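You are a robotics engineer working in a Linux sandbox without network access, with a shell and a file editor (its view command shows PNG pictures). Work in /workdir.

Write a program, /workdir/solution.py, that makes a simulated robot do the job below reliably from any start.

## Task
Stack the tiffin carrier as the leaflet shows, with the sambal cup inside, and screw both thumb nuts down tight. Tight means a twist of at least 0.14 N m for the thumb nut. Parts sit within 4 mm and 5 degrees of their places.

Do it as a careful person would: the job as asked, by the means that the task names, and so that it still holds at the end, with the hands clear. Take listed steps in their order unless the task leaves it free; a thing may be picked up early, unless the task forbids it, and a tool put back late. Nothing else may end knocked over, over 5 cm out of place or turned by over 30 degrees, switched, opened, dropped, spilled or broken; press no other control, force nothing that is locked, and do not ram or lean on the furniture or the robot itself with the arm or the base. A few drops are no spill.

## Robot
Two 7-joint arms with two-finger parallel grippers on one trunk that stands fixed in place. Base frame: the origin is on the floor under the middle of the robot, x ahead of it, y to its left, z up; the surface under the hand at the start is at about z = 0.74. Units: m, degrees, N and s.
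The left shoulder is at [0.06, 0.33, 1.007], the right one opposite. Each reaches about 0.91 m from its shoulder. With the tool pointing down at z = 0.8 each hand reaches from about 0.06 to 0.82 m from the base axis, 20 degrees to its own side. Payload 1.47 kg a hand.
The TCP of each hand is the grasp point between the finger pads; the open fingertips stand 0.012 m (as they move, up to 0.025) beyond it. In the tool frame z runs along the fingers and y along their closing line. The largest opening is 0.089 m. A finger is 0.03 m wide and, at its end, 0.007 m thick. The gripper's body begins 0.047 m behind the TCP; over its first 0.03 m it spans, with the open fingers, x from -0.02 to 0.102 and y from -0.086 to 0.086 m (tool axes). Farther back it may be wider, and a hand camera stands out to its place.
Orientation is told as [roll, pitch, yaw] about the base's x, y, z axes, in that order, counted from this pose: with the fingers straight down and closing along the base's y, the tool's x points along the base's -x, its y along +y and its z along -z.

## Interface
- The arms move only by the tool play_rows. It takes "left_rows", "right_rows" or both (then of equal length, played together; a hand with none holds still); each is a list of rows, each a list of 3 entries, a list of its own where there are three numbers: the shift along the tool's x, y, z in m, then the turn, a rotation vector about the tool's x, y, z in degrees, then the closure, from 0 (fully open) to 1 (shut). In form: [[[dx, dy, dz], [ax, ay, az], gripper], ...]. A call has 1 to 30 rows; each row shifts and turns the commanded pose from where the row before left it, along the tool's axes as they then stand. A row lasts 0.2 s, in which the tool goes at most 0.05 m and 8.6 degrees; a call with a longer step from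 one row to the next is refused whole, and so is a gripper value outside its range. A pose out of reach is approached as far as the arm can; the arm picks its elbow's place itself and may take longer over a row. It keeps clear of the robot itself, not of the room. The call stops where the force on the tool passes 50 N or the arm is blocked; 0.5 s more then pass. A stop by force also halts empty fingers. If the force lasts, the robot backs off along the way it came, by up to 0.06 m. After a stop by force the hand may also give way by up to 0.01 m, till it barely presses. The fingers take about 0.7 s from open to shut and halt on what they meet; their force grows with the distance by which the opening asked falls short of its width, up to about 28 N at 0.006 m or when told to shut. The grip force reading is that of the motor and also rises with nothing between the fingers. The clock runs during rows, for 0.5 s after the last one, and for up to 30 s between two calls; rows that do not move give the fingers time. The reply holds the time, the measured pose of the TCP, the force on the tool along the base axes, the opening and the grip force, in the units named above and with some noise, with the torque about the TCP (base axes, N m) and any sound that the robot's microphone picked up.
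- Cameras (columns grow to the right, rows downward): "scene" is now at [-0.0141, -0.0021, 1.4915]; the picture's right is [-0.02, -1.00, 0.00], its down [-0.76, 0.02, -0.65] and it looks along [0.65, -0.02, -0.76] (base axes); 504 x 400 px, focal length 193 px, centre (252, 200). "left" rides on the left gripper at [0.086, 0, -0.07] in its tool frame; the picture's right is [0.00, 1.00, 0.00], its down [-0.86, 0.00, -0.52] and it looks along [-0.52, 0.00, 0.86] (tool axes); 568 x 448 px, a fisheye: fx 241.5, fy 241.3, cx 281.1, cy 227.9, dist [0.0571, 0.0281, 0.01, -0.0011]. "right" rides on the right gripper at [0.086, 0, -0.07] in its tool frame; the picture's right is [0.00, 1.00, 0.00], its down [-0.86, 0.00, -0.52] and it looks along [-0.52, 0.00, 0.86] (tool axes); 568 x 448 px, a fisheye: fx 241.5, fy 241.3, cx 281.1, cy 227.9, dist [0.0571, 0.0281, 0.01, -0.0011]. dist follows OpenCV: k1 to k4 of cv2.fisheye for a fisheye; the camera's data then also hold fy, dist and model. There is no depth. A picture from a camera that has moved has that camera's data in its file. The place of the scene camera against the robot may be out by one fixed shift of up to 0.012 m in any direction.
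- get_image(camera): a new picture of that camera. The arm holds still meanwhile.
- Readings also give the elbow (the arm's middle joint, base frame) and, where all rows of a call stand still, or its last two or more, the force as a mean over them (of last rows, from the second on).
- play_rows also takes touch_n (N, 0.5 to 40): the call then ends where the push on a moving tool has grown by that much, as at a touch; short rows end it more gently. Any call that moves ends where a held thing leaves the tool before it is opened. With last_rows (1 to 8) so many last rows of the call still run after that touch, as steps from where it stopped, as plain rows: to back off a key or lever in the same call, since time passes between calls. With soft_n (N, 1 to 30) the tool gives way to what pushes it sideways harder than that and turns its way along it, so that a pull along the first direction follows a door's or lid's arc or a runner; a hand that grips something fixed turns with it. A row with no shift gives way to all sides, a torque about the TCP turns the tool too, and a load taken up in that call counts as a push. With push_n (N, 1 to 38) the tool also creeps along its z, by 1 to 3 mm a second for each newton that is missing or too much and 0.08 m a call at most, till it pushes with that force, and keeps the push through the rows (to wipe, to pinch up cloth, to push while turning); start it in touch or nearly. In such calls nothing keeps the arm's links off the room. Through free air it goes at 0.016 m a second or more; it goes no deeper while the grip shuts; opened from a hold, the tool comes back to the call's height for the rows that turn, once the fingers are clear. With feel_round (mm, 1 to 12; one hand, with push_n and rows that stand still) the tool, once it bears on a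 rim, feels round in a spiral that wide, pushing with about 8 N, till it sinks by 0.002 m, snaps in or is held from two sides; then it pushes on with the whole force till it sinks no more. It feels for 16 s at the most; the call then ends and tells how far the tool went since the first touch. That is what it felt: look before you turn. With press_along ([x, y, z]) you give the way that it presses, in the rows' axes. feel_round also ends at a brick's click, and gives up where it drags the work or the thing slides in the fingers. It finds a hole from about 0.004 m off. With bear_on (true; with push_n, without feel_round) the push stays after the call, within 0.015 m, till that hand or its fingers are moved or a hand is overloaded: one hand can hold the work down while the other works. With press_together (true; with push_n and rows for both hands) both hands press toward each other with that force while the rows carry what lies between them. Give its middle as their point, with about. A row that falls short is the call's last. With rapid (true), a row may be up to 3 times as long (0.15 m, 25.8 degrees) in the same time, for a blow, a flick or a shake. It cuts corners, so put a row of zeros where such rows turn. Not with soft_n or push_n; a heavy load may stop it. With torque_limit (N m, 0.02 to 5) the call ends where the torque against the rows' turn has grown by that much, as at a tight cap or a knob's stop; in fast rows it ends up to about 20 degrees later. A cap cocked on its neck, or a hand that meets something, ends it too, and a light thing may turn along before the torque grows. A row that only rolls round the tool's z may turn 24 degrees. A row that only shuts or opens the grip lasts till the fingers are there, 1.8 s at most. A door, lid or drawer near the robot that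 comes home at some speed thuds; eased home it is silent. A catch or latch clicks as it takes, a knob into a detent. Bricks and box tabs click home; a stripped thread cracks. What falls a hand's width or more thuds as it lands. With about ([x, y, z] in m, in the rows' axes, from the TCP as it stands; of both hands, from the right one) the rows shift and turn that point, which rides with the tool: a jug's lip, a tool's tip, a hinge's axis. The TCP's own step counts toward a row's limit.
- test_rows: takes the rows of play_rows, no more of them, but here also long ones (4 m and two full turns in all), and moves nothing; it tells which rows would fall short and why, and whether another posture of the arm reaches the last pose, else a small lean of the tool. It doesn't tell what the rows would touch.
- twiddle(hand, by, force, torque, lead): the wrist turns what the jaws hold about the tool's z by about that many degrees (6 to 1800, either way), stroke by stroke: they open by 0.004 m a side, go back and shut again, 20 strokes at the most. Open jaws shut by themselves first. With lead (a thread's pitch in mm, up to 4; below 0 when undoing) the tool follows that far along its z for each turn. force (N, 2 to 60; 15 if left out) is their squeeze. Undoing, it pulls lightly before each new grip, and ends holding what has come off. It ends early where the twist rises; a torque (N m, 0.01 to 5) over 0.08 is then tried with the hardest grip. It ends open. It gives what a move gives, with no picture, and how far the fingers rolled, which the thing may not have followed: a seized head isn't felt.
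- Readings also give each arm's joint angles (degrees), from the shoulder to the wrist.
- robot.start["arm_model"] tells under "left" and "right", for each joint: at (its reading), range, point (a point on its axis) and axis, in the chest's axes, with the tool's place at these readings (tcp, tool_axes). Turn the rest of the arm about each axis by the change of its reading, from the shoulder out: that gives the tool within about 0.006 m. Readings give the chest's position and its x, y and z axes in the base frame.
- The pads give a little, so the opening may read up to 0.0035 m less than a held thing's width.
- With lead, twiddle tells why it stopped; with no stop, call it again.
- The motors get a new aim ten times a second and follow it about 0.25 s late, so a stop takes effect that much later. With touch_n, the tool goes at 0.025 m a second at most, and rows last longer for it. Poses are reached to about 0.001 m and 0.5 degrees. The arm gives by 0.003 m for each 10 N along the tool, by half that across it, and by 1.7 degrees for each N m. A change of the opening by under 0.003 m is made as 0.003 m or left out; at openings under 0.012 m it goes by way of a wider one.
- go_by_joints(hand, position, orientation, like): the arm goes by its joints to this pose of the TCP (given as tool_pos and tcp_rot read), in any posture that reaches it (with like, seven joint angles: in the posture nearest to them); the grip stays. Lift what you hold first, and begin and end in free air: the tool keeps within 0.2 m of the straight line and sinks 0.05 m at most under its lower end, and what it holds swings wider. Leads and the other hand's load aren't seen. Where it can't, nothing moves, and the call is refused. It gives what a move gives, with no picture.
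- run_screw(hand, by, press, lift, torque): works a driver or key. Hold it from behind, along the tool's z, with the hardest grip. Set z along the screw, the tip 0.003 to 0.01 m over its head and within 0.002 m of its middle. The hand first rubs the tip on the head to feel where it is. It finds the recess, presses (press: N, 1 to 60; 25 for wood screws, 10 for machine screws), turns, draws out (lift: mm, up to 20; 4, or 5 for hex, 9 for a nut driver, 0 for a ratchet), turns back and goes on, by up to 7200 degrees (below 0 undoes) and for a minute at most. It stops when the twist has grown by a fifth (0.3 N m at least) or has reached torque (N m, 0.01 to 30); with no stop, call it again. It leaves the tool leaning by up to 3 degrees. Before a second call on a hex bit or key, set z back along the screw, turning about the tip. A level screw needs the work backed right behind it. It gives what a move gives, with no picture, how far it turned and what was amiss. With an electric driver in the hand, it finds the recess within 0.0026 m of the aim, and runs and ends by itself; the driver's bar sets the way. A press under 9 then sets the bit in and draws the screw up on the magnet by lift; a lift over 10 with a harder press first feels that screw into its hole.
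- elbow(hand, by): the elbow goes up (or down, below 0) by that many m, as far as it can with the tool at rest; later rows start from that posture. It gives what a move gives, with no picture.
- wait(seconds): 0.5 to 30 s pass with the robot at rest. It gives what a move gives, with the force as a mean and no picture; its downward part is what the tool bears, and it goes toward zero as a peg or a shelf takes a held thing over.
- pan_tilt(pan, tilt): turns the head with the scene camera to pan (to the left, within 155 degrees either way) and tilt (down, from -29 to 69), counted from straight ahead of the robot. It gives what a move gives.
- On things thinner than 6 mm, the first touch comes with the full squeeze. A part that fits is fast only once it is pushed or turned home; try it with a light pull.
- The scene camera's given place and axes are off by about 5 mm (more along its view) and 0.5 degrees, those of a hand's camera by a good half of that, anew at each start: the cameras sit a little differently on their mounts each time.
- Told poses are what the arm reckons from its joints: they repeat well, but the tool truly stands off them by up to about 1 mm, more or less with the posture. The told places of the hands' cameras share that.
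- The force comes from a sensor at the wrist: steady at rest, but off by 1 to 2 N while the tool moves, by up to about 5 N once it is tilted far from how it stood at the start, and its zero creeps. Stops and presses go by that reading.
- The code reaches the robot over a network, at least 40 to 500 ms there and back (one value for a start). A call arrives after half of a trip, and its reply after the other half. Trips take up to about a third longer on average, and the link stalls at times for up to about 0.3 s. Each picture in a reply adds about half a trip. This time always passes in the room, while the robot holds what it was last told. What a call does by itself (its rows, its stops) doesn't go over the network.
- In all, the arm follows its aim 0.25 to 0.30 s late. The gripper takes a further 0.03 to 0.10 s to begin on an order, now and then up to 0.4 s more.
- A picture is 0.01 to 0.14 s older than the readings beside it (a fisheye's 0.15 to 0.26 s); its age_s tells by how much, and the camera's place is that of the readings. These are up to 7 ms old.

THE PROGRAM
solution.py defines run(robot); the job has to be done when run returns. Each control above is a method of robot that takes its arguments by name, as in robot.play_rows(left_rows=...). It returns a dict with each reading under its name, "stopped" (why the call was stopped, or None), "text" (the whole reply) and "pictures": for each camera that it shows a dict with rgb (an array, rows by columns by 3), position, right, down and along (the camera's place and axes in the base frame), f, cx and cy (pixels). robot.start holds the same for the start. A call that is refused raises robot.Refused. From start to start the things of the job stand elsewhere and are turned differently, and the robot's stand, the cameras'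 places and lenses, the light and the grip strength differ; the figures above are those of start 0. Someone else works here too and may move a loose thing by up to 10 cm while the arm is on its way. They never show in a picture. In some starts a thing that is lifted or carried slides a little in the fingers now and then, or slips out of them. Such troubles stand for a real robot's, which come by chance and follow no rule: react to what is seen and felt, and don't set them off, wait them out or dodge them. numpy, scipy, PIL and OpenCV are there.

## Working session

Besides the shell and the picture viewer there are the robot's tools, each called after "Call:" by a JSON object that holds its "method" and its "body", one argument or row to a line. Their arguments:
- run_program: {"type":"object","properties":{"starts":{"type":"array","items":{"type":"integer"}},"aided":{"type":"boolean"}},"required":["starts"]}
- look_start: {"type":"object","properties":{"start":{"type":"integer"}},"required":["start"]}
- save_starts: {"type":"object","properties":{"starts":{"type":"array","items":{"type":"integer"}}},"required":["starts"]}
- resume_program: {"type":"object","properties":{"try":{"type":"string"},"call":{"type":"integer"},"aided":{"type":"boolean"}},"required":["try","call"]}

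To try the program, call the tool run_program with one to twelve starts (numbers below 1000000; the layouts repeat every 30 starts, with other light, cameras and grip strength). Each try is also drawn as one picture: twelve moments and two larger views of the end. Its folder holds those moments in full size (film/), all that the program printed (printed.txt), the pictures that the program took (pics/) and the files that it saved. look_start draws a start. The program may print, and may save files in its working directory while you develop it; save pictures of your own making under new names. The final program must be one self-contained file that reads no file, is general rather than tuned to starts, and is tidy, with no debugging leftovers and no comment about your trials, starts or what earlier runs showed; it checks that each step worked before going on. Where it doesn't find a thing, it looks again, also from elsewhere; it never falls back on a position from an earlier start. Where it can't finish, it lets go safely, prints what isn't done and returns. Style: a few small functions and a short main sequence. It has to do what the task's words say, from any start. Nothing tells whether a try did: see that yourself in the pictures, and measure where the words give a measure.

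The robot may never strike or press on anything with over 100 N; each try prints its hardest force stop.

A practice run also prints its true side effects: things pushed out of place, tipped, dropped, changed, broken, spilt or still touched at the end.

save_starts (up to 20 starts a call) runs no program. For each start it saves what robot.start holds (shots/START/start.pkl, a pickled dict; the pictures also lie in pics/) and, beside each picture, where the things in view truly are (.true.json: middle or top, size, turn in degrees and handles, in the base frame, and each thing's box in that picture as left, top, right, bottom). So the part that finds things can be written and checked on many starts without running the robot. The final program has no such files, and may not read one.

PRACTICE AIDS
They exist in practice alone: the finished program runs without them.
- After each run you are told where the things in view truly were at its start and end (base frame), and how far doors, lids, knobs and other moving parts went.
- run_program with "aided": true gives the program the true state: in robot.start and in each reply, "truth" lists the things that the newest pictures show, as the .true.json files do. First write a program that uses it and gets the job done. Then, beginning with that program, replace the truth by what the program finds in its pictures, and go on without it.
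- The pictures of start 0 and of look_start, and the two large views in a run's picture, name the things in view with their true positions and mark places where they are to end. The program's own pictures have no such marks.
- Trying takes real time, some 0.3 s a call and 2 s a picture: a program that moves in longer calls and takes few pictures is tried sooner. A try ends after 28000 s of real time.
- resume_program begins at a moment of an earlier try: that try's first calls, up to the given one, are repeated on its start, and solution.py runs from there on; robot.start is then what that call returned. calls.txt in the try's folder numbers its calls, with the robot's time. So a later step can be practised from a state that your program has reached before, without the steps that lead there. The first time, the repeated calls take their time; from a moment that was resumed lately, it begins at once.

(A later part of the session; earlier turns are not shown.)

```bash
cd /workdir && sed -n 420,760p solution.py
```

```text
            agree = np.where((abs(offset) < 1.2) & (trust > 0), agree, np.minimum(agree, 0))
            marks.extend(agree[~view.glare[row, column]])
    return sum(marks) / max(len(marks), 40)


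def best_fit(shape, starts, views, spread, widths=(12, 9, 6, 4, 3, 2, 1.5), solids=()):
    """The score and pose of the best of the fits from several starts."""
    poses = [fit(shape, start, views, spread, widths, solids) for start in starts]
    return max(((match(shape, pose, views, solids), pose) for pose in poses), key=lambda entry: entry[0],
               default=(0, None))


def candidates(shape, view, centre, reach, z, count, cell=0.0015):
    """The upright poses at height z, within reach of centre, where the shape's level edges fit best."""
    strokes, _ = shape.edges()
    strokes = strokes[abs(strokes[:, 0, 2] - strokes[:, 1, 2]) < 1e-9]
    heights = np.round(strokes[:, 0, 2] / 0.006)
    cells = fft.next_fast_len(int(2 * (reach + shape.radius) / cell))
    layers = []
    for height in np.unique(heights):
        points, colours = view.plan(centre, z + strokes[heights == height, 0, 2].mean(), cells, cell)
        seen = cv2.resize(view.shows(points[::4, ::4]).astype(np.float32), (cells, cells))
        layers.append((strokes[heights == height] @ [1, 1j, 0] / cell, fft.fft2(grain(colours) * seen)))
    yaws = [0] if shape.is_round else np.arange(0, 180, 3)
    scores = []
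    for yaw in yaws:
        spectrum = 0
        for ends, layer in layers:
            ends = ends * np.exp(1j * np.radians(yaw))
            middle, along = np.round(ends.mean(1)), ends[:, 1] - ends[:, 0]
            stencil = np.zeros((cells, cells), np.complex64)
            np.add.at(stencil, (middle.imag.astype(int), middle.real.astype(int)), -(along / abs(along)) ** 2)
            spectrum = spectrum + layer * fft.fft2(stencil).conj()
        scores.append(fft.ifft2(spectrum).real)
    best = np.max(scores, 0) * (abs(points[..., :2] - centre).max(-1) < reach)
    tops = np.argwhere((best == ndimage.maximum_filter(best, 15)) & (best > 0.2 * len(strokes)))
    tops = sorted(map(tuple, tops), key=lambda top: -best[top])[:count]
    return [shift(*points[top][:2], z) @ spin(z=yaws[np.argmax([s[top] for s in scores])]) for top in tops]


# ---------------------------------------------------------------- moving

class Failed(Exception):
    """A step that did not work."""


class Arm:
    def __init__(self, robot, side):
        self.robot, self.side, self.reading = robot, side, robot.start
        self.sign = 1 if side == "left" else -1
        self.shoulder = np.array([0.06, 0.33 * self.sign, 1.007])
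        self.mount, self.closure, self.load = np.zeros(6), 0.0, None

    def read(self, name):
        return np.array(self.reading[f"{self.side}_{name}"])

    def pose(self):
        pose = shift(*self.read("tool_pos"))
        pose[:3, :3] = Rotation.from_euler("xyz", self.read("tcp_rot"), degrees=True).as_matrix()
        return pose @ DOWN

    def carries(self):
        return self.load is not None and self.read("opening") > 0.003

    def wrist(self, pose):
        return carry(pose, np.array([0, 0, -0.2468])) - self.shoulder

    def bearing(self, pose):
        return np.degrees(np.arctan2(*self.wrist(pose)[1::-1]))

    def twist(self, pose):
        """How far the last joint stands from its middle, where the camera is on the far side."""
        return wrap(heading(pose) - self.bearing(pose) - 180)

    def slack(self, pose):
        """How much farther the arm could reach."""
        x, y, z = self.wrist(pose)
        return 0.649 - np.hypot(np.hypot(x, y) - 0.076, z)

    def within_reach(self, pose):
        while self.slack(pose) < 0.004:
            pose = spin(z=self.bearing(pose)) @ shift(x=-0.003) @ spin(z=-self.bearing(pose)) @ pose
        return pose

    def over(self, point, twist=0):
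        """The pose with the fingers straight down at this point."""
        return shift(*point) @ spin(z=self.bearing(shift(*point) @ DOWN) + 180 + twist) @ DOWN

    def play(self, steps, **options):
        """Plays the steps as rows and tells whether they all ran."""
        rows = [[list(step[:3]), list(step[3:]), self.closure] for step in np.array(steps, float).tolist()]
        for first in range(0, len(rows), 30):
            self.reading = self.robot.play_rows(**{f"{self.side}_rows": rows[first:first + 30]}, **options)
            if self.reading["stopped"]:
                return False
        return True

    def go(self, goal, stride=0.04, **options):
        """A straight move that turns the way round which the last joint has room for."""
        start = self.pose()
        turn = wrap(heading(goal) - heading(start))
        ahead = self.sign * self.read("joint angles")[6] + turn - self.bearing(goal) + self.bearing(start)
        turn += 360 * round((self.twist(goal) - ahead) / 360)
        way, lean = goal[:3, 3] - start[:3, 3], step_between(spin(z=turn) @ start, goal)[3:]
        count = int(max(np.linalg.norm(way) / stride, (abs(turn) + np.linalg.norm(lean)) / 8)) + 1
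        poses = [spin(z=turn * t) @ start @ spin(*lean * t) for t in np.linspace(0, 1, count + 1)]
        for index, pose in enumerate(poses):
            pose[:3, 3] = start[:3, 3] + way * index / count
        return self.play([step_between(a, b) for a, b in zip(poses, poses[1:])], **options)

    def move(self, goal):
        if not self.go(goal):
            raise Failed(self.reading["stopped"])

    def posture(self, pose):
        """Rough joint angles for the pose that keep the elbow from swinging out to the side."""
        x, y, z = self.wrist(pose)
        out, turn = np.hypot(x, y) - 0.076, -self.sign * self.bearing(pose)
        span = min(np.hypot(out, z), 0.648)
        lean = 80 - np.degrees(np.arctan2(z, out) + np.arccos((span ** 2 - 0.0347) / (0.5954 * span)))
        first = np.sign(lean) * max(np.sign(lean) * turn, np.clip(2 * abs(lean) - 20, 0, 25))
        return [float(angle) for angle in (first, lean, turn - first, 100 - lean, 0, 75, self.sign * self.twist(pose))]

    def swing(self, goal):
        """A move by the joints, or a straight one where that is refused."""
        orientation = Rotation.from_matrix((goal @ DOWN)[:3, :3]).as_euler("xyz", degrees=True)
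        try:
            self.reading = self.robot.go_by_joints(hand=self.side, position=goal[:3, 3].tolist(),
                                                   orientation=orientation.tolist(), like=self.posture(goal))
        except self.robot.Refused:
            return self.move(goal)
        if self.reading["stopped"]:
            raise Failed(self.reading["stopped"])

    def travel(self, goal):
        """Up, across at a height that clears the carrier, and down."""
        below = CRUISE - self.pose()[2, 3]
        if below > (0.035 if self.load is None else 0.003):
            self.move(self.within_reach(raised(self.pose(), below)))
        below = max(0, CRUISE - goal[2, 3])
        (self.swing if self.load is None else self.move)(self.within_reach(raised(goal, below)))
        if below > 0.001:
            self.move(self.within_reach(goal))

    def feel_down(self, goal):
        """Moves slowly towards goal and tells whether something was touched on the way."""
        return not self.go(goal, stride=0.005, touch_n=4)

    def rest(self):
        self.reading = self.robot.wait(seconds=0.5)

    def settle(self, goal):
        """Moves, then takes out what is left, in the whole millimetres and half degrees that the arm goes by."""
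        self.move(goal)
        self.rest()
        now = self.pose()
        way = np.round(goal[:3, 3] - now[:3, 3], 3)
        turn = np.round(2 * now[:3, :3] @ step_between(now, goal)[3:]) / 2
        if way.any() or turn.any():
            self.play([np.r_[way @ now[:3, :3], turn @ now[:3, :3]]])

    def grip(self, opening):
        self.closure = float(np.clip(1 - opening / FULL_OPENING, 0, 1))
        self.play([np.zeros(6)])

    def look(self):
        self.rest()
        picture = self.robot.get_image(camera=self.side)["pictures"][self.side]
        return View(picture, self.pose(), self.read("opening"), self.mount)


# ---------------------------------------------------------------- finding

SURE, CLEAR, FAINT, BARE = 0.50, 0.38, 0.28, 0.20
LOOKOUTS = [(0.54, 0.22), (0.62, 0.12), (0.62, 0.40), (0.50, 0.36), (0.68, 0.28)]
ROUGH, FINE = (6, 4, 3, 2, 1.5), (3, 2, 1.5, 1.5)


class Bench:
    """The arms, the things in the leaflet's order, and the parts that are on the frame so far."""

    def __init__(self, robot):
        self.robot, self.arms = robot, [Arm(robot, "left"), Arm(robot, "right")]
        self.frame = Thing("frame", FRAME)
        self.trays = [Thing("tray", TRAY), Thing("tray", TRAY)]
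        self.parts = [Thing("green tin", TIN, (0, 0, 0.005), 0.178),
                      Thing("yellow tin", TIN, (0, 0, 0.057), 0.178),
                      Thing("red tin", TIN, (0, 0, 0.109), 0.178),
                      Thing("sambal cup", CUP, (0, 0, 0.117), 0.175),
                      Thing("lid", LID, (0, 0, 0.161), 0.185),
                      Thing("handle", HANDLE, (0, 0, 0.1927), 0.220)]
        self.nuts = [Thing("first thumb nut", NUT, (ROD_X, 0, 0.204), 0.219),
                     Thing("second thumb nut", NUT, (-ROD_X, 0, 0.204), 0.219)]
        self.stacked, self.tightened = [], []
        self.measured, self.lookouts = None, itertools.cycle(LOOKOUTS)

    def loose(self):
        return [part for part in self.parts + self.nuts if part not in self.stacked]

    def others(self, thing):
        things = [self.frame] + self.trays + self.loose()
        return [other for other in things if other is not thing and other.pose is not None]

    def solids_round(self, thing):
        return [planes for other in self.others(thing) for planes in other.solids()]

    def seat(self, part):
        return self.frame.pose @ shift(*part.seat)

    def lane(self):
        """The line between the two arms' sides of the table."""
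        return 0.0 if self.frame.pose is None else self.frame.pose[1, 3]

    def arm_for(self, thing):
        return self.arms[int(thing.pose[1, 3] < self.lane())]

    def make_way(self, arm):
        """Parks the other arm beside the frame."""
        for other in self.arms:
            _, y, z = other.pose()[:3, 3]
            if other is not arm and ((y - self.lane()) * other.sign < 0.28 or z < CRUISE - 0.01):
                other.travel(other.over((0.48, self.lane() + 0.30 * other.sign, CRUISE + 0.025)))


def standing(shape):
    """How far out a first guess at a standing thing's pose may be."""
    return [0.004, 0.004, 0.002, 0, 0, 0 if shape.is_round else 3]


def sightings(shape, view, centre):
    """The scores and poses of all that looks like the shape standing on the table."""
    for start in candidates(shape, view, centre, 0.33, TABLE + 0.002, 12):
        score, pose = best_fit(shape, [start], [view], standing(shape), ROUGH)
        yield score * min(1, view.shows(carry(pose, shape.points())).mean() / 0.8), shape, pose


def allot(bench, things, seen, least):
    """Gives the clearest sightings to the things, the large ones first, so that no two overlap."""
    for thing in things:
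        thing.pose = None
    for score, shape, pose in sorted(seen, key=lambda entry: (entry[1].radius > 0.05, entry[0]), reverse=True):
        thing = next((thing for thing in things if thing.shape is shape and thing.pose is None), None)
        if thing and score > least:
            thing.pose = pose
            if any(thing.covers(other) or other.covers(thing) for other in bench.others(thing)):
                thing.pose = None


def wall_hue(bench, tin, views):
    """The hue of a tin's wall, in which the most colourful spots count most; nan if too little of it shows."""
    wall = np.concatenate([circle(0.0618, z)[:, 0] for z in (0.02, 0.028, 0.036, 0.044)])
    solids = bench.solids_round(None) + moved([drum(0.066, 0.052, 0.058)], tin.pose)
    colours = np.concatenate([view.colours(carry(tin.pose, wall), solids) for view in views])
    tints = colours @ np.exp(2j * np.pi * np.arange(3) / 3) / (colours.max(1) + 1)
    return np.angle((tints * abs(tints) ** 2).sum(), deg=True) if len(tints) >= 100 else np.nan


def sort_tins(bench, tins, views):
    """Deals the tins' poses out by colour, from green to red; unless the colours differ clearly, none is found."""
    hues = np.array([np.nan if tin.pose is None else wall_hue(bench, tin, views) for tin in tins])
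    distinct = (np.diff(np.sort(hues)) > 10).all()
    for tin, pose in zip(tins, [tins[index].pose for index in np.argsort(-hues)]):
        tin.pose = pose if distinct else None


def search(bench, wanted):
    """Looks down with both hands, from one place after another, until the things and the trays are found."""
    things, views, seen, frame = wanted + bench.trays, [], [], bench.frame
    before = {thing: thing.pose for thing in things + [frame]}
    for least in np.linspace(SURE, FAINT, len(LOOKOUTS)):
        x, aside = next(bench.lookouts)
        for arm in bench.arms:
            y = bench.lane() + aside * arm.sign
            bench.make_way(arm)
            arm.travel(arm.over((x, y, TABLE + 0.41)) @ spin(y=22) @ shift(*-CAMERA[:3, 3]))
            views.append(arm.look())
            for shape in {thing.shape for thing in things}:
                seen += sightings(shape, views[-1], (0.56, y))
        allot(bench, things, seen, least)
        sort_tins(bench, [thing for thing in wanted if thing.shape is TIN], views)
        missing = [thing for thing in things if thing.pose is None]
        for thing in missing:
            thing.pose = before[thing]
        if before[frame] is not None and abs(wrap(heading(frame.pose) - heading(before[frame]))) > 90:
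            frame.pose = frame.pose @ spin(z=180)
        if not missing:
            break
    if set(missing) & set(wanted):
        raise Failed("cannot find the " + ", ".join(thing.name for thing in missing))


def recognise(bench, thing, view, reach, least):
    """Corrects the pose of a standing thing from the view; it has to show near where it was."""
    shape = thing.shape
    starts = candidates(shape, view, thing.pose[:2, 3], reach, TABLE + 0.002, 3)
    score, pose = best_fit(shape, starts, [view], standing(shape), ROUGH, bench.solids_round(thing))
    if score < least:
        raise Failed(f"the {thing.name} is not where it was seen")
    turn = 0 if shape.is_round else wrap(heading(pose) - heading(thing.pose), 180)
    thing.pose = shift(*pose[:3, 3]) @ spin(z=heading(thing.pose) + turn)


def stand_on_ground(bench, part, view):
    """Measures the nearest tray, and the part again at the height of what it stands on."""
    trays = [tray for tray in bench.trays if tray.pose is not None]
    if not trays:
        return
    tray = min(trays, key=lambda tray: apart(tray.pose, part.pose))
    tray.pose = fit(TRAY, upright(tray.pose, TABLE), [view], [0.004, 0.004, 0, 0, 0, 1], (9, 6, 4, 3, 2),
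                    bench.solids_round(tray))
    inside = (abs(step_between(tray.pose, part.pose)[:2]) < TRAY_HALF).all()
    pose = upright(part.pose, TABLE + TRAY_FLOOR * inside)
    if part.shape.is_round:
        pose = spin_about(pose, wrap(heading(tray.pose) - heading(pose), 30))
    part.pose = fit(part.shape, pose, [view], np.multiply(standing(part.shape), [1, 1, 0, 0, 0, 1]), ROUGH,
                    bench.solids_round(part))


def look_round(bench, arm, spot, twists):
    """Views from above the spot with the hand turned to each of the twists."""
    bench.make_way(arm)
    if abs(twists[-1] - arm.twist(arm.pose())) < abs(twists[0] - arm.twist(arm.pose())):
        twists = twists[::-1]
    views = []
    for twist in twists:
        pose = arm.within_reach(arm.over((*spot[:2, 3], TABLE + 0.27), twist))
        (arm.move if views else arm.travel)(pose)
        views.append(arm.look())
    return views


def calibrate(bench, arm):
    """Works out how the camera really sits on the hand, from three views of the frame."""
    frame, views, places = bench.frame, look_round(bench, arm, bench.frame.pose, (-90, 0, 90)), []
    for view in views:
        recognise(bench, frame, view, 0.04, FAINT)
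        places.append(fit(FRAME, frame.pose, [view], [0.005, 0.005, 0.006, 0, 0, 3])[:3, 3] - [0, 0, TABLE])
    causes = np.concatenate([np.c_[np.eye(3)[:, :2], -view.camera()[:3, :3]] for view in views])
    x, y, *offset = np.linalg.lstsq(causes, np.concatenate(places), rcond=None)[0]
    arm.mount[:3] += offset
    frame.pose = fit(FRAME, shift(x, y, TABLE) @ spin(z=heading(frame.pose)), views,
```

```bash
cd /workdir && sed -n 760,1065p solution.py
```

```text
    frame.pose = fit(FRAME, shift(x, y, TABLE) @ spin(z=heading(frame.pose)), views,
                     [0.004, 0.004, 0.0005, 0, 0, 2], (10, 8, 6, 5, 4, 3, 2, 1.5), mount_spread=[0.003] * 3 + [0.5] * 3)
    if match(FRAME, frame.pose, views) < CLEAR:
        arm.mount[:] = 0
        raise Failed("the views of the frame do not agree")
    bench.measured = (arm, 0)


def inspect(bench, arm, part):
    """Measures the carrier from above the part's seat, as a whole and then by its rods; the part may be missing."""
    frame, others, bench.measured = bench.frame, [other for other in bench.stacked if other is not part], None
    for lost in (False, True):
        if lost:
            search(bench, [frame])
        views = look_round(bench, arm, bench.seat(part), (-45, 45))
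        starts = [upright(frame.pose, TABLE) @ spin(z=yaw) for yaw in (0, -5, 5, -10, 10)]
        fits = [(*best_fit(shape, starts, views, [0.005, 0.005, 0, 0, 0, 3]), shape)
                for shape in (assembly(others), assembly(others + [part]))]
        score, pose, shape = max(fits, key=lambda entry: entry[0])
        if score > (BARE if lost else FAINT):
            frame.pose = fit(FRAME, pose, views, [0.001, 0.001, 0, 0, 0, 0.7], FINE, moved(shape.solids, pose))
            bench.measured = (arm, part.seat[0])
            return views
    raise Failed("the carrier is not where it was seen")


def check_seated(bench, arm, part, least=FAINT):
    """Counts the part as stacked if it shows in its seat; a nut may lean on its rod until it is turned."""
    views, seat = inspect(bench, arm, part), bench.seat(part)
    lean = 30 if part.shape is NUT and part not in bench.stacked else 4
    spread = [0.003, 0.003, 0.004, lean / 2, lean / 2, 0 if part.shape.is_round else 2]
    score, pose = best_fit(part.shape, [seat], views, spread, ROUGH)
    if score < least or apart(pose, seat) > 0.004 or not -0.007 < (pose - seat)[2, 3] < 0.004 or tilt(pose) > lean:
        raise Failed(f"the {part.name} does not sit in its place")
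    part.pose = pose
    if part not in bench.stacked:
        bench.stacked.append(part)
        bench.frame.shape = assembly(bench.stacked)


# ---------------------------------------------------------------- handling

HOVER = 0.06
TRIES = 5
TIGHT = 0.25
PITCH = 0.001
STROKE = 120
NUT_DOWN = 0.198
SPIRAL = [shift(0.0009 * n ** 0.5 * np.cos(2.4 * n), 0.0009 * n ** 0.5 * np.sin(2.4 * n)) for n in range(16)]


def gap_for(shape):
    """The opening with which the fingers go round a thing."""
    return shape.width + (0.013 if shape.width > 0.02 else 0.024)


def grasp_at(shape, hold, lean=0):
    """The tool's pose in the thing's axes."""
    return hold @ DOWN @ spin(y=lean) @ shift(z=-fingertips(shape.width))


def holds_it(arm, shape):
    return -0.003 < arm.read("opening") - shape.width < 0.0015


def strain(arm, tool, rise, hand, obstacles):
    """How awkward this pose of the hand is; above 100 the arm cannot take it."""
    slack, twist = min(arm.slack(tool), arm.slack(raised(tool, rise))), abs(arm.twist(tool))
    if slack < 0.005 or twist > 155:
        return 1000
    near = obstacles[np.linalg.norm(obstacles - tool[:3, 3], axis=1) < 0.2]
    room = distance(hand, carry(np.linalg.inv(tool), near)) if len(near) else 1
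    return 1000 * max(0, 0.015 - room) + 3000 * max(0, -room) + 200 * max(0, 0.02 - slack) + twist / 100


def plan_grasp(bench, arms, thing, goals, rise, leans):
    """The easiest way to take the thing to one of the goals: an arm, its pose in the thing's axes, the goal."""
    shape, starts, best = thing.shape, [], (100, None)
    hand = hand_solids(gap_for(shape), shape.width)
    obstacles = np.concatenate([other.points() for other in bench.others(thing)])
    for arm, turn, hold, lean in itertools.product(arms, shape.turns, shape.holds, leans):
        grasp = grasp_at(shape, turn @ hold, lean)
        cost = lean / 2 + shape.is_round * abs(hold - shape.holds[0])[:3, 3] @ [500, 500, 1500]
        starts.append((cost + strain(arm, thing.pose @ grasp, HOVER, hand, obstacles), arm, grasp))
    for (cost, arm, grasp), goal in itertools.product(sorted(starts, key=lambda entry: entry[0]), goals):
        if cost < best[0]:
            cost += strain(arm, goal @ grasp, rise, hand, obstacles)
            best = min(best, (cost, (arm, grasp, goal)), key=lambda entry: entry[0])
    if best[1] is None:
        raise Failed(f"the {thing.name} is out of reach")
    return best[1]


def look_again(bench, arm, thing):
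    view = arm.look()
    recognise(bench, thing, view, 0.02, FAINT if thing is bench.frame else CLEAR)
    if thing is not bench.frame:
        stand_on_ground(bench, thing, view)


def take(bench, arms, thing, *wishes):
    """Looks at the thing from above and from close by, and grips it; returns the plan of the grasp."""
    arm, grasp, _ = plan_grasp(bench, arms, thing, *wishes)
    bench.make_way(arm)
    arm.travel(raised(thing.pose @ grasp, CRUISE - (thing.pose @ grasp)[2, 3]))
    look_again(bench, arm, thing)
    _, grasp, goal = plan_grasp(bench, [arm], thing, *wishes)
    arm.travel(raised(thing.pose @ grasp, HOVER))
    look_again(bench, arm, thing)
    arm.grip(gap_for(thing.shape))
    arm.settle(raised(thing.pose @ grasp, 0.04))
    if arm.feel_down(thing.pose @ grasp):
        raise Failed(f"the fingers do not go round the {thing.name}")
    arm.grip(0)
    if not holds_it(arm, thing.shape):
        raise Failed(f"the fingers do not close on the {thing.name}")
    arm.load = arm.pose()
    return arm, grasp, goal


def measure_in_hand(arm, part, held):
    """The part's pose in the tool's axes, from a new picture: it may have slid in the fingers."""
    view, shape, tool = arm.look(), part.shape, arm.pose()
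    pitch = 6 if shape is TIN else 1.5
    spread = [0.004, 0.004, 0.004, 1, 1, 0] if shape.is_round else [0.004, 0.002, 0.004, 2, pitch, 3]
    slides = [tool @ shift(x, 0, z) @ held for x in (0, -0.005, 0.005) for z in (0, 0.006)]
    score, pose = best_fit(shape, slides, [view], spread)
    if shape is TIN:
        score, pose = best_fit(shape, [pose @ spin(z=yaw) for yaw in range(-15, 16, 3)], [view], spread, ROUGH)
    if not holds_it(arm, shape) or score < FAINT or abs(step_between(tool @ held, pose)[3:5]).max() > 12:
        raise Failed(f"the {part.name} does not sit right in the fingers")
    return np.linalg.inv(tool) @ pose


def release(arm, opening, rise):
    arm.load = None
    arm.grip(opening)
    arm.go(arm.within_reach(raised(arm.pose(), rise)), stride=0.02)
    arm.grip(FULL_OPENING)


def let_go(arm):
    """Sets down whatever the hand holds, where it was taken if that can be reached, and lifts the hand clear."""
    if arm.carries() and apart(arm.pose(), arm.load) > 0.01:
        with contextlib.suppress(Failed):
            arm.travel(raised(arm.load, HOVER))
    if arm.carries():
        arm.feel_down(raised(arm.pose(), (arm.load - arm.pose())[2, 3] - 0.01))
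    if arm.closure > 0:
        release(arm, min(FULL_OPENING, max(0.03, arm.read("opening") + 0.012)), HOVER)


def lower(arm, part, held, seat):
    """Lowers the held part by touch and tells whether it came to rest in its seat; if not, lifts it out again."""
    goal, rise = seat @ np.linalg.inv(held), part.entry - part.seat[2]
    arm.settle(raised(goal, rise))
    for _ in range(3):
        touched = arm.feel_down(raised(goal, -0.01))
        too_high = (arm.pose() @ held - seat)[2, 3]
        if too_high < 0.001:
            break
    if touched and too_high < 0.003:
        return True
    arm.move(raised(arm.pose(), rise + 0.008 - too_high))
    return False


def put_on(bench, arm, part):
    """Carries the part from the table to its seat; where it catches, tries the spots round about."""
    if bench.measured != (arm, part.seat[0]):
        inspect(bench, arm, part)
    rise, seats = part.entry - part.seat[2], [bench.seat(part) @ turn for turn in part.shape.turns]
    _, _, seat = take(bench, [arm], part, seats, rise, (0, 8, 16))
    held = np.linalg.inv(arm.pose()) @ part.pose
    arm.move(raised(arm.pose(), 0.03))
    held = measure_in_hand(arm, part, held)
    arm.travel(raised(seat, rise + 0.01) @ np.linalg.inv(held))
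    for aside in SPIRAL:
        held = measure_in_hand(arm, part, held)
        if lower(arm, part, held, aside @ seat):
            return release(arm, gap_for(part.shape) - 0.004, max(rise, 0.04))
    raise Failed(f"the {part.name} does not go into its place")


def tried(bench, step, *arguments):
    """Runs a step and tells whether it worked; if not, the hands let go safely."""
    try:
        step(bench, *arguments)
        return True
    except (Failed, bench.robot.Refused) as trouble:
        print(f"Trouble: {trouble}")
        for arm in bench.arms:
            let_go(arm)
        return False


def shows_seated(bench, arm, part):
    """Whether the part shows in its seat, to this hand's camera or else to the other's."""
    return any(tried(bench, check_seated, eye, part) for eye in sorted(bench.arms, key=lambda other: other is not arm))


def stack(bench, part):
    for _ in range(TRIES):
        arm = bench.arm_for(part)
        placed = tried(bench, put_on, arm, part)
        if shows_seated(bench, arm, part) if placed else tried(bench, check_seated, arm, part, SURE):
            return
        tried(bench, search, bench.loose())
    raise Failed(f"the {part.name} is not on the carrier")


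def turn_nut(bench, arm, nut):
    """Turns the nut down its thread until the wrist feels the twist of a tight nut."""
    height, seat = nut.seat[2], bench.seat(nut)
    grasp = shift(*nut.pose[:2, 3] - seat[:2, 3]) @ seat @ grasp_at(NUT, NUT.holds[0])
    across = min((spin_about(grasp, yaw) for yaw in (0, 180)), key=lambda pose: abs(arm.twist(pose)))
    start = spin_about(across, -STROKE / 2)
    bench.make_way(arm)
    arm.travel(raised(start, 0.04))
    arm.grip(gap_for(NUT))
    arm.settle(raised(start, 0.04))
    if arm.feel_down(start):
        raise Failed(f"the fingers do not go round the {nut.name}")
    for _ in range(5):
        arm.reading = arm.robot.twiddle(hand=arm.side, by=6 * STROKE, lead=1000 * PITCH, torque=TIGHT, force=15)
        nut.seat[2] = max(NUT_DOWN, nut.seat[2] - PITCH * arm.reading.get("fingers rolled", 0) / 360)
        if arm.reading["stopped"]:
            break
        arm.settle(shift(*arm.pose()[:2, 3] - start[:2, 3], nut.seat[2] - height) @ start)
    if "torque asked for" not in (arm.reading["stopped"] or "") or nut.seat[2] > NUT_DOWN + PITCH:
        raise Failed(f"the {nut.name} does not get tight")
    release(arm, gap_for(NUT), 0.04)


def screw_down(bench, nut):
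    arm = max(bench.arms, key=lambda arm: arm.slack(nut.pose @ DOWN) + 0.05 * (arm in bench.measured))
    if arm not in bench.measured:
        shows_seated(bench, arm, nut)
    for _ in range(TRIES):
        tight = tried(bench, turn_nut, arm, nut)
        if shows_seated(bench, arm, nut) and tight:
            return bench.tightened.append(nut)
    raise Failed(f"the {nut.name} is not screwed down")


def ease(bench, pose):
    """The least slack that the arms have for their work on a frame at this pose."""
    needs = [(bench.arm_for(part), part.seat[0]) for part in bench.loose()]
    return min(arm.slack(pose @ shift(x, 0, 0.26) @ DOWN) for arm, x in needs)


def work_spot(bench):
    """The handiest pose for the frame in the lane between the trays, no nearer than the small parts stand."""
    here = bench.frame.pose
    large = np.array([part.pose[1, 3] for part in bench.parts if part.shape in (TIN, LID)])
    lane = (large[large > here[1, 3]].min() + large[large < here[1, 3]].max()) / 2
    front = np.median([part.pose[0, 3] for part in bench.loose() if part.shape not in (TIN, LID)])
    obstacles = np.concatenate([part.points() for part in bench.loose()])[:, :2]
    spots = [shift(x, y, here[2, 3]) @ spin(z=yaw)
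             for x in np.arange(front, max(front, here[0, 3]) + 0.005, 0.01)
             for y in lane + np.linspace(-0.04, 0.04, 9) for yaw in heading(here) + np.arange(-90, 91, 10)
             if abs(y - lane) + FRAME.radius * abs(np.sin(np.radians(yaw))) < 0.114
             and np.hypot(*(obstacles - [x, y]).T).min() > FRAME.radius + 0.015]
    return max([here] + spots, key=lambda spot: min(ease(bench, spot), 0.03) - 0.02 * apart(spot, here)
               - 2e-5 * abs(step_between(here, spot)[5]))


def draw_near(bench):
    """Lifts the frame by a rod and sets it where both hands can work above it."""
    frame = bench.frame
    arm, grasp, goal = take(bench, bench.arms, frame, [work_spot(bench)], HOVER, range(0, 41, 8))
    start, way = frame.pose, step_between(frame.pose, goal) * [1, 1, 0, 0, 0, 1]
    for share in np.linspace(0, 1, 5):
        frame.pose = start @ nudge(way * share)
        arm.load = frame.pose @ grasp
        arm.move(raised(arm.load, 0.012))
    let_go(arm)


def prepare(bench):
    search(bench, [bench.frame] + bench.loose())
    if ease(bench, bench.frame.pose) < 0.015:
        draw_near(bench)
    for arm in bench.arms:
        calibrate(bench, arm)
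    if ease(bench, bench.frame.pose) < 0.006:
        raise Failed("the frame stands too far away")


def assemble(bench):
    if not any(tried(bench, prepare) for _ in range(3)):
        raise Failed("the parts are not ready to be stacked")
    for part in bench.parts:
        stack(bench, part)
    for nut in bench.nuts:
        stack(bench, nut)
        tried(bench, screw_down, nut)


def run(robot):
    bench = Bench(robot)
    tried(bench, assemble)
    tried(bench, Bench.make_way, None)
    undone = [f"put on the {part.name}" for part in bench.loose()]
    undone += [f"tighten the {nut.name}" for nut in bench.nuts if nut not in bench.tightened]
    print("Not done: " + ", ".join(undone) if undone else "The carrier is stacked and both thumb nuts are tight.")
```

Call:
{"method": "run_program", "body": {
  "starts": [1012,1013,1014,1015,1016,1017,1018,1019,1020,1021,1022,1023],
  "aided": false
}}

```text
start 1012: the program ran to its end; ended at 1165 s after 486 calls; force stops 0; side effects: none; picture: runs/034_start1012/film.png
truly, at the start (base frame, m): carrier frame middle [0.646, 0.014, 0.847], turned -22.0 degrees; green tiffin tin middle [0.667, -0.32, 0.773], turned 0.0 degrees; yellow tiffin tin middle [0.661, 0.391, 0.773], turned 5.0 degrees; red tiffin tin middle [0.674, 0.242, 0.773], turned 5.0 degrees; sambal cup middle [0.548, 0.306, 0.761], turned -175.0 degrees; tiffin lid middle [0.692, -0.177, 0.76], turned 180.0 degrees; carrying handle middle [0.542, -0.232, 0.769], turned -90.0 degrees; thumb nut middle [0.531, 0.39, 0.752], turned -175.0 degrees; thumb nut middle [0.546, 0.22, 0.752], turned -175.0 degrees; cream tray middle [0.637, -0.252, 0.747], turned -90.0 degrees; beige tray middle [0.633, 0.314, 0.747], turned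 -85.0 degrees
truly, at the end (base frame, m): carrier frame middle [0.554, 0.057, 0.847], turned -21.0 degrees; green tiffin tin middle [0.555, 0.057, 0.774], turned -21.0 degrees; yellow tiffin tin middle [0.555, 0.057, 0.826], turned -20.0 degrees; red tiffin tin middle [0.555, 0.056, 0.878], turned -21.0 degrees; tiffin lid middle [0.555, 0.058, 0.917], turned -176.0 degrees; carrying handle middle [0.555, 0.056, 0.958], turned 159.0 degrees; thumb nut middle [0.627, 0.029, 0.946], turned 172.0 degrees; thumb nut middle [0.481, 0.085, 0.946], turned 72.0 degrees; cream tray middle [0.637, -0.252, 0.747], turned -90.0 degrees; beige tray middle [0.633, 0.314, 0.747], turned -85.0 degrees
truly, parts that move: hall door lever turns from 0 (shut) to 40 (open) degrees: -0 at the start, -0 to -0 on the way, -0 at the end
Trouble: the fingers do not close on the lid
Trouble: the lid does not sit in its place
The carrier is stacked and both thumb nuts are tight.

start 1013: the program ran to its end; ended at 811 s after 425 calls; force stops 0; side effects: none; picture: runs/034_start1013/film.png
truly, at the start (base frame, m): carrier frame middle [0.673, 0.013, 0.847], turned 176.0 degrees; green tiffin tin middle [0.693, -0.319, 0.773], turned 2.0 degrees; yellow tiffin tin middle [0.664, 0.383, 0.773], turned 4.0 degrees; red tiffin tin middle [0.673, 0.233, 0.773], turned 4.0 degrees; sambal cup middle [0.549, 0.3, 0.761], turned -176.0 degrees; tiffin lid middle [0.713, -0.175, 0.76], turned -178.0 degrees; carrying handle middle [0.565, -0.236, 0.769], turned -88.0 degrees; thumb nut middle [0.533, 0.384, 0.752], turned -176.0 degrees; thumb nut middle [0.544, 0.215, 0.752], turned -176.0 degrees; beige tray middle [0.634, 0.306, 0.747], turned -86.0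 degrees; cream tray middle [0.661, -0.252, 0.747], turned -88.0 degrees
truly, at the end (base frame, m): carrier frame middle [0.57, 0.078, 0.847], turned -178.0 degrees; green tiffin tin middle [0.571, 0.077, 0.774], turned 2.0 degrees; yellow tiffin tin middle [0.57, 0.077, 0.826], turned 1.0 degrees; red tiffin tin middle [0.571, 0.077, 0.878], turned 2.0 degrees; tiffin lid middle [0.571, 0.078, 0.917], turned -149.0 degrees; carrying handle middle [0.525, -0.238, 0.758], turned -96.0 degrees; thumb nut middle [0.533, 0.384, 0.752], turned -176.0 degrees; thumb nut middle [0.544, 0.215, 0.752], turned -176.0 degrees; beige tray middle [0.634, 0.306, 0.747], turned -86.0 degrees; cream tray middle [0.661, -0.252, 0.747], turned -88.0 degrees
Trouble: stopped in row 4 (right hand): the held thing left the tool; the commanded pose is now the measured one
Trouble: the handle does not sit in its place
Trouble: the fingers do not close on the handle
Trouble: the handle does not sit in its place
Trouble: the handle is out of reach
Trouble: the handle does not sit in its place
Trouble: the fingers do not close on the handle
Trouble: the handle does not sit in its place
Trouble: the handle is not where it was seen
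Trouble: the handle does not sit in its place
Trouble: the handle is not on the carrier
Not done: put on the handle, put on the first thumb nut, put on the second thumb nut, tighten the first thumb nut, tighten the second thumb nut

start 1014: the program ran to its end; ended at 3891 s after 1283 calls; force stops 0; side effects: none; picture: runs/034_start1014/film.png
truly, at the start (base frame, m): carrier frame middle [0.634, 0.068, 0.847], turned 98.0 degrees; green tiffin tin middle [0.672, -0.272, 0.773], turned 0.0 degrees; yellow tiffin tin middle [0.665, 0.445, 0.773], turned 0.0 degrees; red tiffin tin middle [0.665, 0.295, 0.773], turned 0.0 degrees; sambal cup middle [0.545, 0.37, 0.761], turned 180.0 degrees; tiffin lid middle [0.697, -0.129, 0.76], turned -180.0 degrees; carrying handle middle [0.553, -0.243, 0.769], turned 87.0 degrees; thumb nut middle [0.579, 0.539, 0.748], turned 39.0 degrees; thumb nut middle [0.533, 0.243, 0.752], turned -98.0 degrees; cream tray middle [0.642, -0.204, 0.747], turned -90.0 degrees; beige tray middle [0.63, 0.37, 0.747], turned -90.0 degrees
truly, at the end (base frame, m): carrier frame middle [0.55, 0.055, 0.847], turned 110.0 degrees; green tiffin tin middle [0.55, 0.056, 0.774], turned 110.0 degrees; yellow tiffin tin middle [0.551, 0.054, 0.826], turned -70.0 degrees; red tiffin tin middle [0.548, 0.057, 0.88], turned -69.0 degrees; tiffin lid middle [0.551, 0.053, 0.919], turned 172.0 degrees; carrying handle middle [0.604, 0.136, 0.926], turned -176.0 degrees; thumb nut middle [0.523, 0.129, 0.946], turned -88.0 degrees; thumb nut middle [0.577, -0.018, 0.946], turned 133.0 degrees; beige tray middle [0.63, 0.37, 0.747], turned -90.0 degrees; cream tray middle [0.642, -0.204, 0.747], turned -90.0 degrees
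truly, parts that move: hall door lever turns from 0 (shut) to 40 (open) degrees: -0 at the start, -0 to -0 on the way, -0 at the end
Trouble: the handle does not go into its place
Trouble: the handle does not sit in its place
Trouble: the fingers do not go round the first thumb nut
Trouble: the first thumb nut does not sit in its place
Trouble: the carrier is not where it was seen
Trouble: cannot find the frame
Trouble: cannot find the frame
Trouble: cannot find the frame
Trouble: cannot find the frame
Trouble: cannot find the frame
Trouble: cannot find the frame
Trouble: cannot find the frame
Trouble: cannot find the frame
The carrier is stacked and both thumb nuts are tight.

start 1015: the program ran to its end; ended at 956 s after 428 calls; force stops 0; side effects: none; picture: runs/034_start1015/film.png
truly, at the start (base frame, m): carrier frame middle [0.607, -0.005, 0.847], turned 161.0 degrees; green tiffin tin middle [0.66, -0.368, 0.773], turned 0.0 degrees; yellow tiffin tin middle [0.67, 0.348, 0.773], turned 2.0 degrees; red tiffin tin middle [0.674, 0.198, 0.773], turned 2.0 degrees; sambal cup middle [0.552, 0.269, 0.761], turned -178.0 degrees; tiffin lid middle [0.685, -0.225, 0.76], turned 180.0 degrees; carrying handle middle [0.535, -0.28, 0.769], turned -90.0 degrees; thumb nut middle [0.54, 0.354, 0.752], turned -178.0 degrees; thumb nut middle [0.531, 0.147, 0.752], turned -175.0 degrees; beige tray middle [0.637, 0.272, 0.747], turned -88.0 degrees; cream tray middle [0.63, -0.3, 0.747], turned -90.0 degrees
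truly, at the end (base frame, m): carrier frame middle [0.535, 0.025, 0.847], turned 156.0 degrees; green tiffin tin middle [0.537, 0.026, 0.774], turned -24.0 degrees; yellow tiffin tin middle [0.535, 0.024, 0.826], turned -24.0 degrees; red tiffin tin middle [0.536, 0.024, 0.878], turned -24.0 degrees; tiffin lid middle [0.536, 0.026, 0.917], turned -114.0 degrees; carrying handle middle [0.536, 0.025, 0.958], turned 156.0 degrees; thumb nut middle [0.607, -0.007, 0.946], turned 157.0 degrees; thumb nut middle [0.464, 0.057, 0.946], turned 70.0 degrees; cream tray middle [0.63, -0.3, 0.747], turned -90.0 degrees; beige tray middle [0.637, 0.272, 0.747], turned -88.0 degrees
The carrier is stacked and both thumb nuts are tight.

start 1016: the program ran to its end; ended at 939 s after 435 calls; force stops 0; side effects: none; picture: runs/034_start1016/film.png
truly, at the start (base frame, m): carrier frame middle [0.613, -0.061, 0.847], turned -180.0 degrees; green tiffin tin middle [0.68, -0.42, 0.773], turned 10.0 degrees; yellow tiffin tin middle [0.672, 0.297, 0.773], turned -1.0 degrees; red tiffin tin middle [0.668, 0.147, 0.773], turned -1.0 degrees; sambal cup middle [0.55, 0.225, 0.761], turned 179.0 degrees; tiffin lid middle [0.681, -0.275, 0.76], turned -170.0 degrees; carrying handle middle [0.542, -0.354, 0.769], turned -80.0 degrees; thumb nut middle [0.542, 0.31, 0.752], turned 179.0 degrees; thumb nut middle [0.535, 0.103, 0.752], turned -151.0 degrees; beige tray middle [0.635, 0.223, 0.747], turned -91.0 degrees; cream tray middle [0.639, -0.358, 0.747], turned -80.0 degrees
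truly, at the end (base frame, m): carrier frame middle [0.584, -0.038, 0.847], turned -130.0 degrees; green tiffin tin middle [0.585, -0.038, 0.774], turned 50.0 degrees; yellow tiffin tin middle [0.585, -0.038, 0.826], turned 50.0 degrees; red tiffin tin middle [0.585, -0.037, 0.878], turned 49.0 degrees; tiffin lid middle [0.584, -0.037, 0.917], turned -161.0 degrees; carrying handle middle [0.585, -0.038, 0.958], turned 49.0 degrees; thumb nut middle [0.634, 0.021, 0.946], turned -160.0 degrees; thumb nut middle [0.533, -0.097, 0.946], turned 142.0 degrees; beige tray middle [0.635, 0.223, 0.747], turned -91.0 degrees; cream tray middle [0.639, -0.358, 0.747], turned -80.0 degrees
truly, parts that move: hall door lever turns from 0 (shut) to 40 (open) degrees: -0 at the start, -0 to -0 on the way, -0 at the end
The carrier is stacked and both thumb nuts are tight.

start 1017: the program ran to its end; ended at 1077 s after 505 calls; force stops 0; side effects: none; picture: runs/034_start1017/film.png
truly, at the start (base frame, m): carrier frame middle [0.621, 0.003, 0.847], turned -90.0 degrees; green tiffin tin middle [0.618, -0.366, 0.773], turned 3.0 degrees; yellow tiffin tin middle [0.622, 0.339, 0.773], turned 1.0 degrees; red tiffin tin middle [0.624, 0.189, 0.773], turned 1.0 degrees; sambal cup middle [0.503, 0.263, 0.761], turned -179.0 degrees; tiffin lid middle [0.635, -0.222, 0.76], turned -177.0 degrees; carrying handle middle [0.488, -0.285, 0.769], turned -87.0 degrees; thumb nut middle [0.606, 0.44, 0.748], turned -160.0 degrees; thumb nut middle [0.498, 0.142, 0.752], turned -162.0 degrees; beige tray middle [0.588, 0.263, 0.747], turned -89.0 degrees; cream tray middle [0.584, -0.299, 0.747], turned -87.0 degrees; tiffin leaflet middle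 [0.897, 0.222, 0.873], turned -83.0 degrees
truly, at the end (base frame, m): carrier frame middle [0.602, 0.01, 0.847], turned -125.0 degrees; green tiffin tin middle [0.604, 0.01, 0.774], turned 55.0 degrees; yellow tiffin tin middle [0.602, 0.011, 0.826], turned 55.0 degrees; red tiffin tin middle [0.603, 0.01, 0.878], turned 55.0 degrees; tiffin lid middle [0.602, 0.009, 0.917], turned -159.0 degrees; carrying handle middle [0.603, 0.009, 0.958], turned -125.0 degrees; thumb nut middle [0.647, 0.075, 0.946], turned 134.0 degrees; thumb nut middle [0.558, -0.054, 0.946], turned -168.0 degrees; cream tray middle [0.584, -0.299, 0.747], turned -87.0 degrees; beige tray middle [0.588, 0.263, 0.747], turned -89.0 degrees
Trouble: the handle does not sit right in the fingers
Trouble: the handle does not sit in its place
The carrier is stacked and both thumb nuts are tight.

start 1018: the program ran to its end; ended at 1028 s after 463 calls; force stops 0; side effects: none; picture: runs/034_start1018/film.png
truly, at the start (base frame, m): carrier frame middle [0.56, -0.117, 0.847], turned -80.0 degrees; green tiffin tin middle [0.627, -0.473, 0.773], turned 2.0 degrees; yellow tiffin tin middle [0.615, 0.245, 0.773], turned 0.0 degrees; red tiffin tin middle [0.615, 0.095, 0.773], turned 0.0 degrees; sambal cup middle [0.495, 0.17, 0.761], turned 180.0 degrees; tiffin lid middle [0.646, -0.329, 0.76], turned -178.0 degrees; carrying handle middle [0.498, -0.39, 0.769], turned -88.0 degrees; thumb nut middle [0.644, 0.338, 0.748], turned 12.0 degrees; thumb nut middle [0.498, 0.038, 0.752], turned -90.0 degrees; beige tray middle [0.58, 0.17, 0.747], turned -90.0 degrees; cream tray middle [0.594, -0.406, 0.747], turned -88.0 degrees
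truly, at the end (base frame, m): carrier frame middle [0.534, -0.094, 0.847], turned -139.0 degrees; green tiffin tin middle [0.535, -0.095, 0.774], turned 41.0 degrees; yellow tiffin tin middle [0.535, -0.094, 0.826], turned 41.0 degrees; red tiffin tin middle [0.535, -0.093, 0.878], turned 41.0 degrees; tiffin lid middle [0.535, -0.092, 0.917], turned -169.0 degrees; carrying handle middle [0.534, -0.093, 0.958], turned 41.0 degrees; thumb nut middle [0.593, -0.042, 0.946], turned -65.0 degrees; thumb nut middle [0.476, -0.145, 0.946], turned 72.0 degrees; beige tray middle [0.58, 0.17, 0.747], turned -90.0 degrees; cream tray middle [0.594, -0.406, 0.747], turned -88.0 degrees; tiffin leaflet middle [0.853, 0.142, 0.873], turned -84.0 degrees
The carrier is stacked and both thumb nuts are tight.

start 1019: the program ran to its end; ended at 1234 s after 471 calls; force stops 0; side effects: none; picture: runs/034_start1019/film.png
truly, at the start (base frame, m): carrier frame middle [0.654, 0.008, 0.847], turned 160.0 degrees; green tiffin tin middle [0.66, -0.368, 0.773], turned 0.0 degrees; yellow tiffin tin middle [0.651, 0.348, 0.773], turned -1.0 degrees; red tiffin tin middle [0.649, 0.198, 0.773], turned -1.0 degrees; sambal cup middle [0.53, 0.275, 0.761], turned 179.0 degrees; tiffin lid middle [0.685, -0.225, 0.76], turned 180.0 degrees; carrying handle middle [0.535, -0.28, 0.769], turned -90.0 degrees; thumb nut middle [0.521, 0.36, 0.752], turned 179.0 degrees; thumb nut middle [0.516, 0.169, 0.752], turned 120.0 degrees; beige tray middle [0.615, 0.274, 0.747], turned -91.0 degrees
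truly, at the end (base frame, m): carrier frame middle [0.531, 0.013, 0.847], turned 154.0 degrees; green tiffin tin middle [0.532, 0.013, 0.774], turned -26.0 degrees; yellow tiffin tin middle [0.531, 0.013, 0.826], turned -26.0 degrees; red tiffin tin middle [0.532, 0.013, 0.878], turned -26.0 degrees; tiffin lid middle [0.532, 0.013, 0.917], turned -116.0 degrees; carrying handle middle [0.531, 0.013, 0.958], turned 155.0 degrees; thumb nut middle [0.461, 0.047, 0.946], turned 142.0 degrees; thumb nut middle [0.601, -0.021, 0.946], turned 15.0 degrees; beige tray middle [0.615, 0.274, 0.747], turned -91.0 degrees; cream tray middle [0.63, -0.3, 0.747], turned -90.0 degrees
Trouble: the green tin is not where it was seen
Trouble: the green tin does not sit in its place
The carrier is stacked and both thumb nuts are tight.

start 1020: the program ran to its end; ended at 1067 s after 436 calls; force stops 0; side effects: none; picture: runs/034_start1020/film.png
truly, at the start (base frame, m): carrier frame middle [0.552, -0.076, 0.847], turned -154.0 degrees; green tiffin tin middle [0.639, -0.425, 0.773], turned 5.0 degrees; yellow tiffin tin middle [0.594, 0.285, 0.773], turned 2.0 degrees; red tiffin tin middle [0.601, 0.135, 0.773], turned 2.0 degrees; sambal cup middle [0.478, 0.205, 0.761], turned -178.0 degrees; tiffin lid middle [0.666, -0.279, 0.76], turned -176.0 degrees; carrying handle middle [0.507, -0.348, 0.769], turned -85.0 degrees; thumb nut middle [0.464, 0.29, 0.752], turned -178.0 degrees; thumb nut middle [0.471, 0.12, 0.752], turned -178.0 degrees; beige tray middle [0.563, 0.209, 0.747], turned -88.0 degrees; cream tray middle [0.604, -0.36, 0.747], turned -85.0 degrees
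truly, at the end (base frame, m): carrier frame middle [0.545, -0.07, 0.847], turned -135.0 degrees; green tiffin tin middle [0.547, -0.07, 0.774], turned 45.0 degrees; yellow tiffin tin middle [0.546, -0.069, 0.826], turned 45.0 degrees; red tiffin tin middle [0.546, -0.069, 0.878], turned 45.0 degrees; tiffin lid middle [0.546, -0.068, 0.917], turned -165.0 degrees; carrying handle middle [0.546, -0.068, 0.958], turned 45.0 degrees; thumb nut middle [0.491, -0.125, 0.946], turned 44.0 degrees; thumb nut middle [0.6, -0.014, 0.946], turned -164.0 degrees; beige tray middle [0.563, 0.209, 0.747], turned -88.0 degrees; cream tray middle [0.604, -0.36, 0.747], turned -85.0 degrees; tiffin leaflet middle [0.854, 0.261, 0.873], turned -87.0 degrees
The carrier is stacked and both thumb nuts are tight.

start 1021: the program ran to its end; ended at 947 s after 432 calls; force stops 0; side effects: none; picture: runs/034_start1021/film.png
truly, at the start (base frame, m): carrier frame middle [0.586, -0.065, 0.847], turned 20.0 degrees; green tiffin tin middle [0.634, -0.421, 0.773], turned 4.0 degrees; yellow tiffin tin middle [0.605, 0.286, 0.773], turned 0.0 degrees; red tiffin tin middle [0.605, 0.136, 0.773], turned 0.0 degrees; sambal cup middle [0.485, 0.212, 0.761], turned 180.0 degrees; tiffin lid middle [0.648, -0.276, 0.76], turned -176.0 degrees; carrying handle middle [0.503, -0.343, 0.769], turned -86.0 degrees; thumb nut middle [0.475, 0.297, 0.752], turned 180.0 degrees; thumb nut middle [0.475, 0.127, 0.752], turned 180.0 degrees; beige tray middle [0.57, 0.212, 0.747], turned -90.0 degrees
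truly, at the end (base frame, m): carrier frame middle [0.562, -0.038, 0.847], turned 39.0 degrees; green tiffin tin middle [0.562, -0.04, 0.774], turned 39.0 degrees; yellow tiffin tin middle [0.562, -0.038, 0.826], turned 39.0 degrees; red tiffin tin middle [0.563, -0.039, 0.878], turned 39.0 degrees; tiffin lid middle [0.562, -0.038, 0.917], turned -169.0 degrees; carrying handle middle [0.562, -0.038, 0.958], turned 39.0 degrees; thumb nut middle [0.622, 0.011, 0.946], turned -155.0 degrees; thumb nut middle [0.501, -0.087, 0.946], turned -171.0 degrees; beige tray middle [0.57, 0.212, 0.747], turned -90.0 degrees; cream tray middle [0.599, -0.355, 0.747], turned -86.0 degrees
The carrier is stacked and both thumb nuts are tight.

start 1022: the program ran to its end; ended at 1039 s after 438 calls; force stops 0; side effects: none; picture: runs/034_start1022/film.png
truly, at the start (base frame, m): carrier frame middle [0.666, 0.022, 0.847], turned 170.0 degrees; green tiffin tin middle [0.727, -0.316, 0.773], turned 3.0 degrees; yellow tiffin tin middle [0.708, 0.386, 0.773], turned 3.0 degrees; red tiffin tin middle [0.717, 0.236, 0.773], turned 3.0 degrees; sambal cup middle [0.592, 0.304, 0.761], turned -177.0 degrees; tiffin lid middle [0.745, -0.172, 0.76], turned -177.0 degrees; carrying handle middle [0.598, -0.234, 0.769], turned -87.0 degrees; thumb nut middle [0.577, 0.388, 0.752], turned -177.0 degrees; thumb nut middle [0.584, 0.185, 0.752], turned 31.0 degrees; cream tray middle [0.694, -0.249, 0.747], turned -87.0 degrees; beige tray middle [0.677, 0.309, 0.747], turned -87.0 degrees
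truly, at the end (base frame, m): carrier frame middle [0.586, 0.025, 0.847], turned -133.0 degrees; green tiffin tin middle [0.587, 0.025, 0.774], turned 47.0 degrees; yellow tiffin tin middle [0.586, 0.025, 0.826], turned 47.0 degrees; red tiffin tin middle [0.587, 0.025, 0.878], turned 47.0 degrees; tiffin lid middle [0.587, 0.023, 0.917], turned -164.0 degrees; carrying handle middle [0.586, 0.024, 0.958], turned -133.0 degrees; thumb nut middle [0.639, 0.082, 0.946], turned -163.0 degrees; thumb nut middle [0.533, -0.032, 0.946], turned -46.0 degrees; beige tray middle [0.677, 0.309, 0.747], turned -87.0 degrees; cream tray middle [0.694, -0.249, 0.747], turned -87.0 degrees
The carrier is stacked and both thumb nuts are tight.

start 1023: the program ran to its end; ended at 1028 s after 469 calls; force stops 0; side effects: none; picture: runs/034_start1023/film.png
truly, at the start (base frame, m): carrier frame middle [0.649, -0.058, 0.847], turned 133.0 degrees; green tiffin tin middle [0.722, -0.415, 0.773], turned -4.0 degrees; yellow tiffin tin middle [0.712, 0.295, 0.773], turned 1.0 degrees; red tiffin tin middle [0.714, 0.145, 0.773], turned 1.0 degrees; sambal cup middle [0.593, 0.218, 0.761], turned -179.0 degrees; tiffin lid middle [0.755, -0.274, 0.76], turned 176.0 degrees; carrying handle middle [0.602, -0.32, 0.769], turned -94.0 degrees; thumb nut middle [0.582, 0.303, 0.752], turned -179.0 degrees; thumb nut middle [0.584, 0.133, 0.752], turned -179.0 degrees; beige tray middle [0.678, 0.219, 0.747], turned -89.0 degrees
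truly, at the end (base frame, m): carrier frame middle [0.593, -0.022, 0.847], turned 49.0 degrees; green tiffin tin middle [0.593, -0.02, 0.774], turned 49.0 degrees; yellow tiffin tin middle [0.592, -0.021, 0.826], turned 49.0 degrees; red tiffin tin middle [0.594, -0.021, 0.878], turned 49.0 degrees; tiffin lid middle [0.593, -0.022, 0.917], turned -161.0 degrees; carrying handle middle [0.594, -0.021, 0.958], turned -131.0 degrees; thumb nut middle [0.643, 0.038, 0.946], turned -160.0 degrees; thumb nut middle [0.542, -0.081, 0.946], turned 111.0 degrees; beige tray middle [0.678, 0.219, 0.747], turned -89.0 degrees; cream tray middle [0.696, -0.346, 0.747], turned -94.0 degrees
truly, parts that move: hall door lever turns from 0 (shut) to 40 (open) degrees: -0 at the start, -0 to -0 on the way, -0 at the end
Trouble: the fingers do not close on the sambal cup
Trouble: the sambal cup does not sit in its place
The carrier is stacked and both thumb nuts are tight.
```

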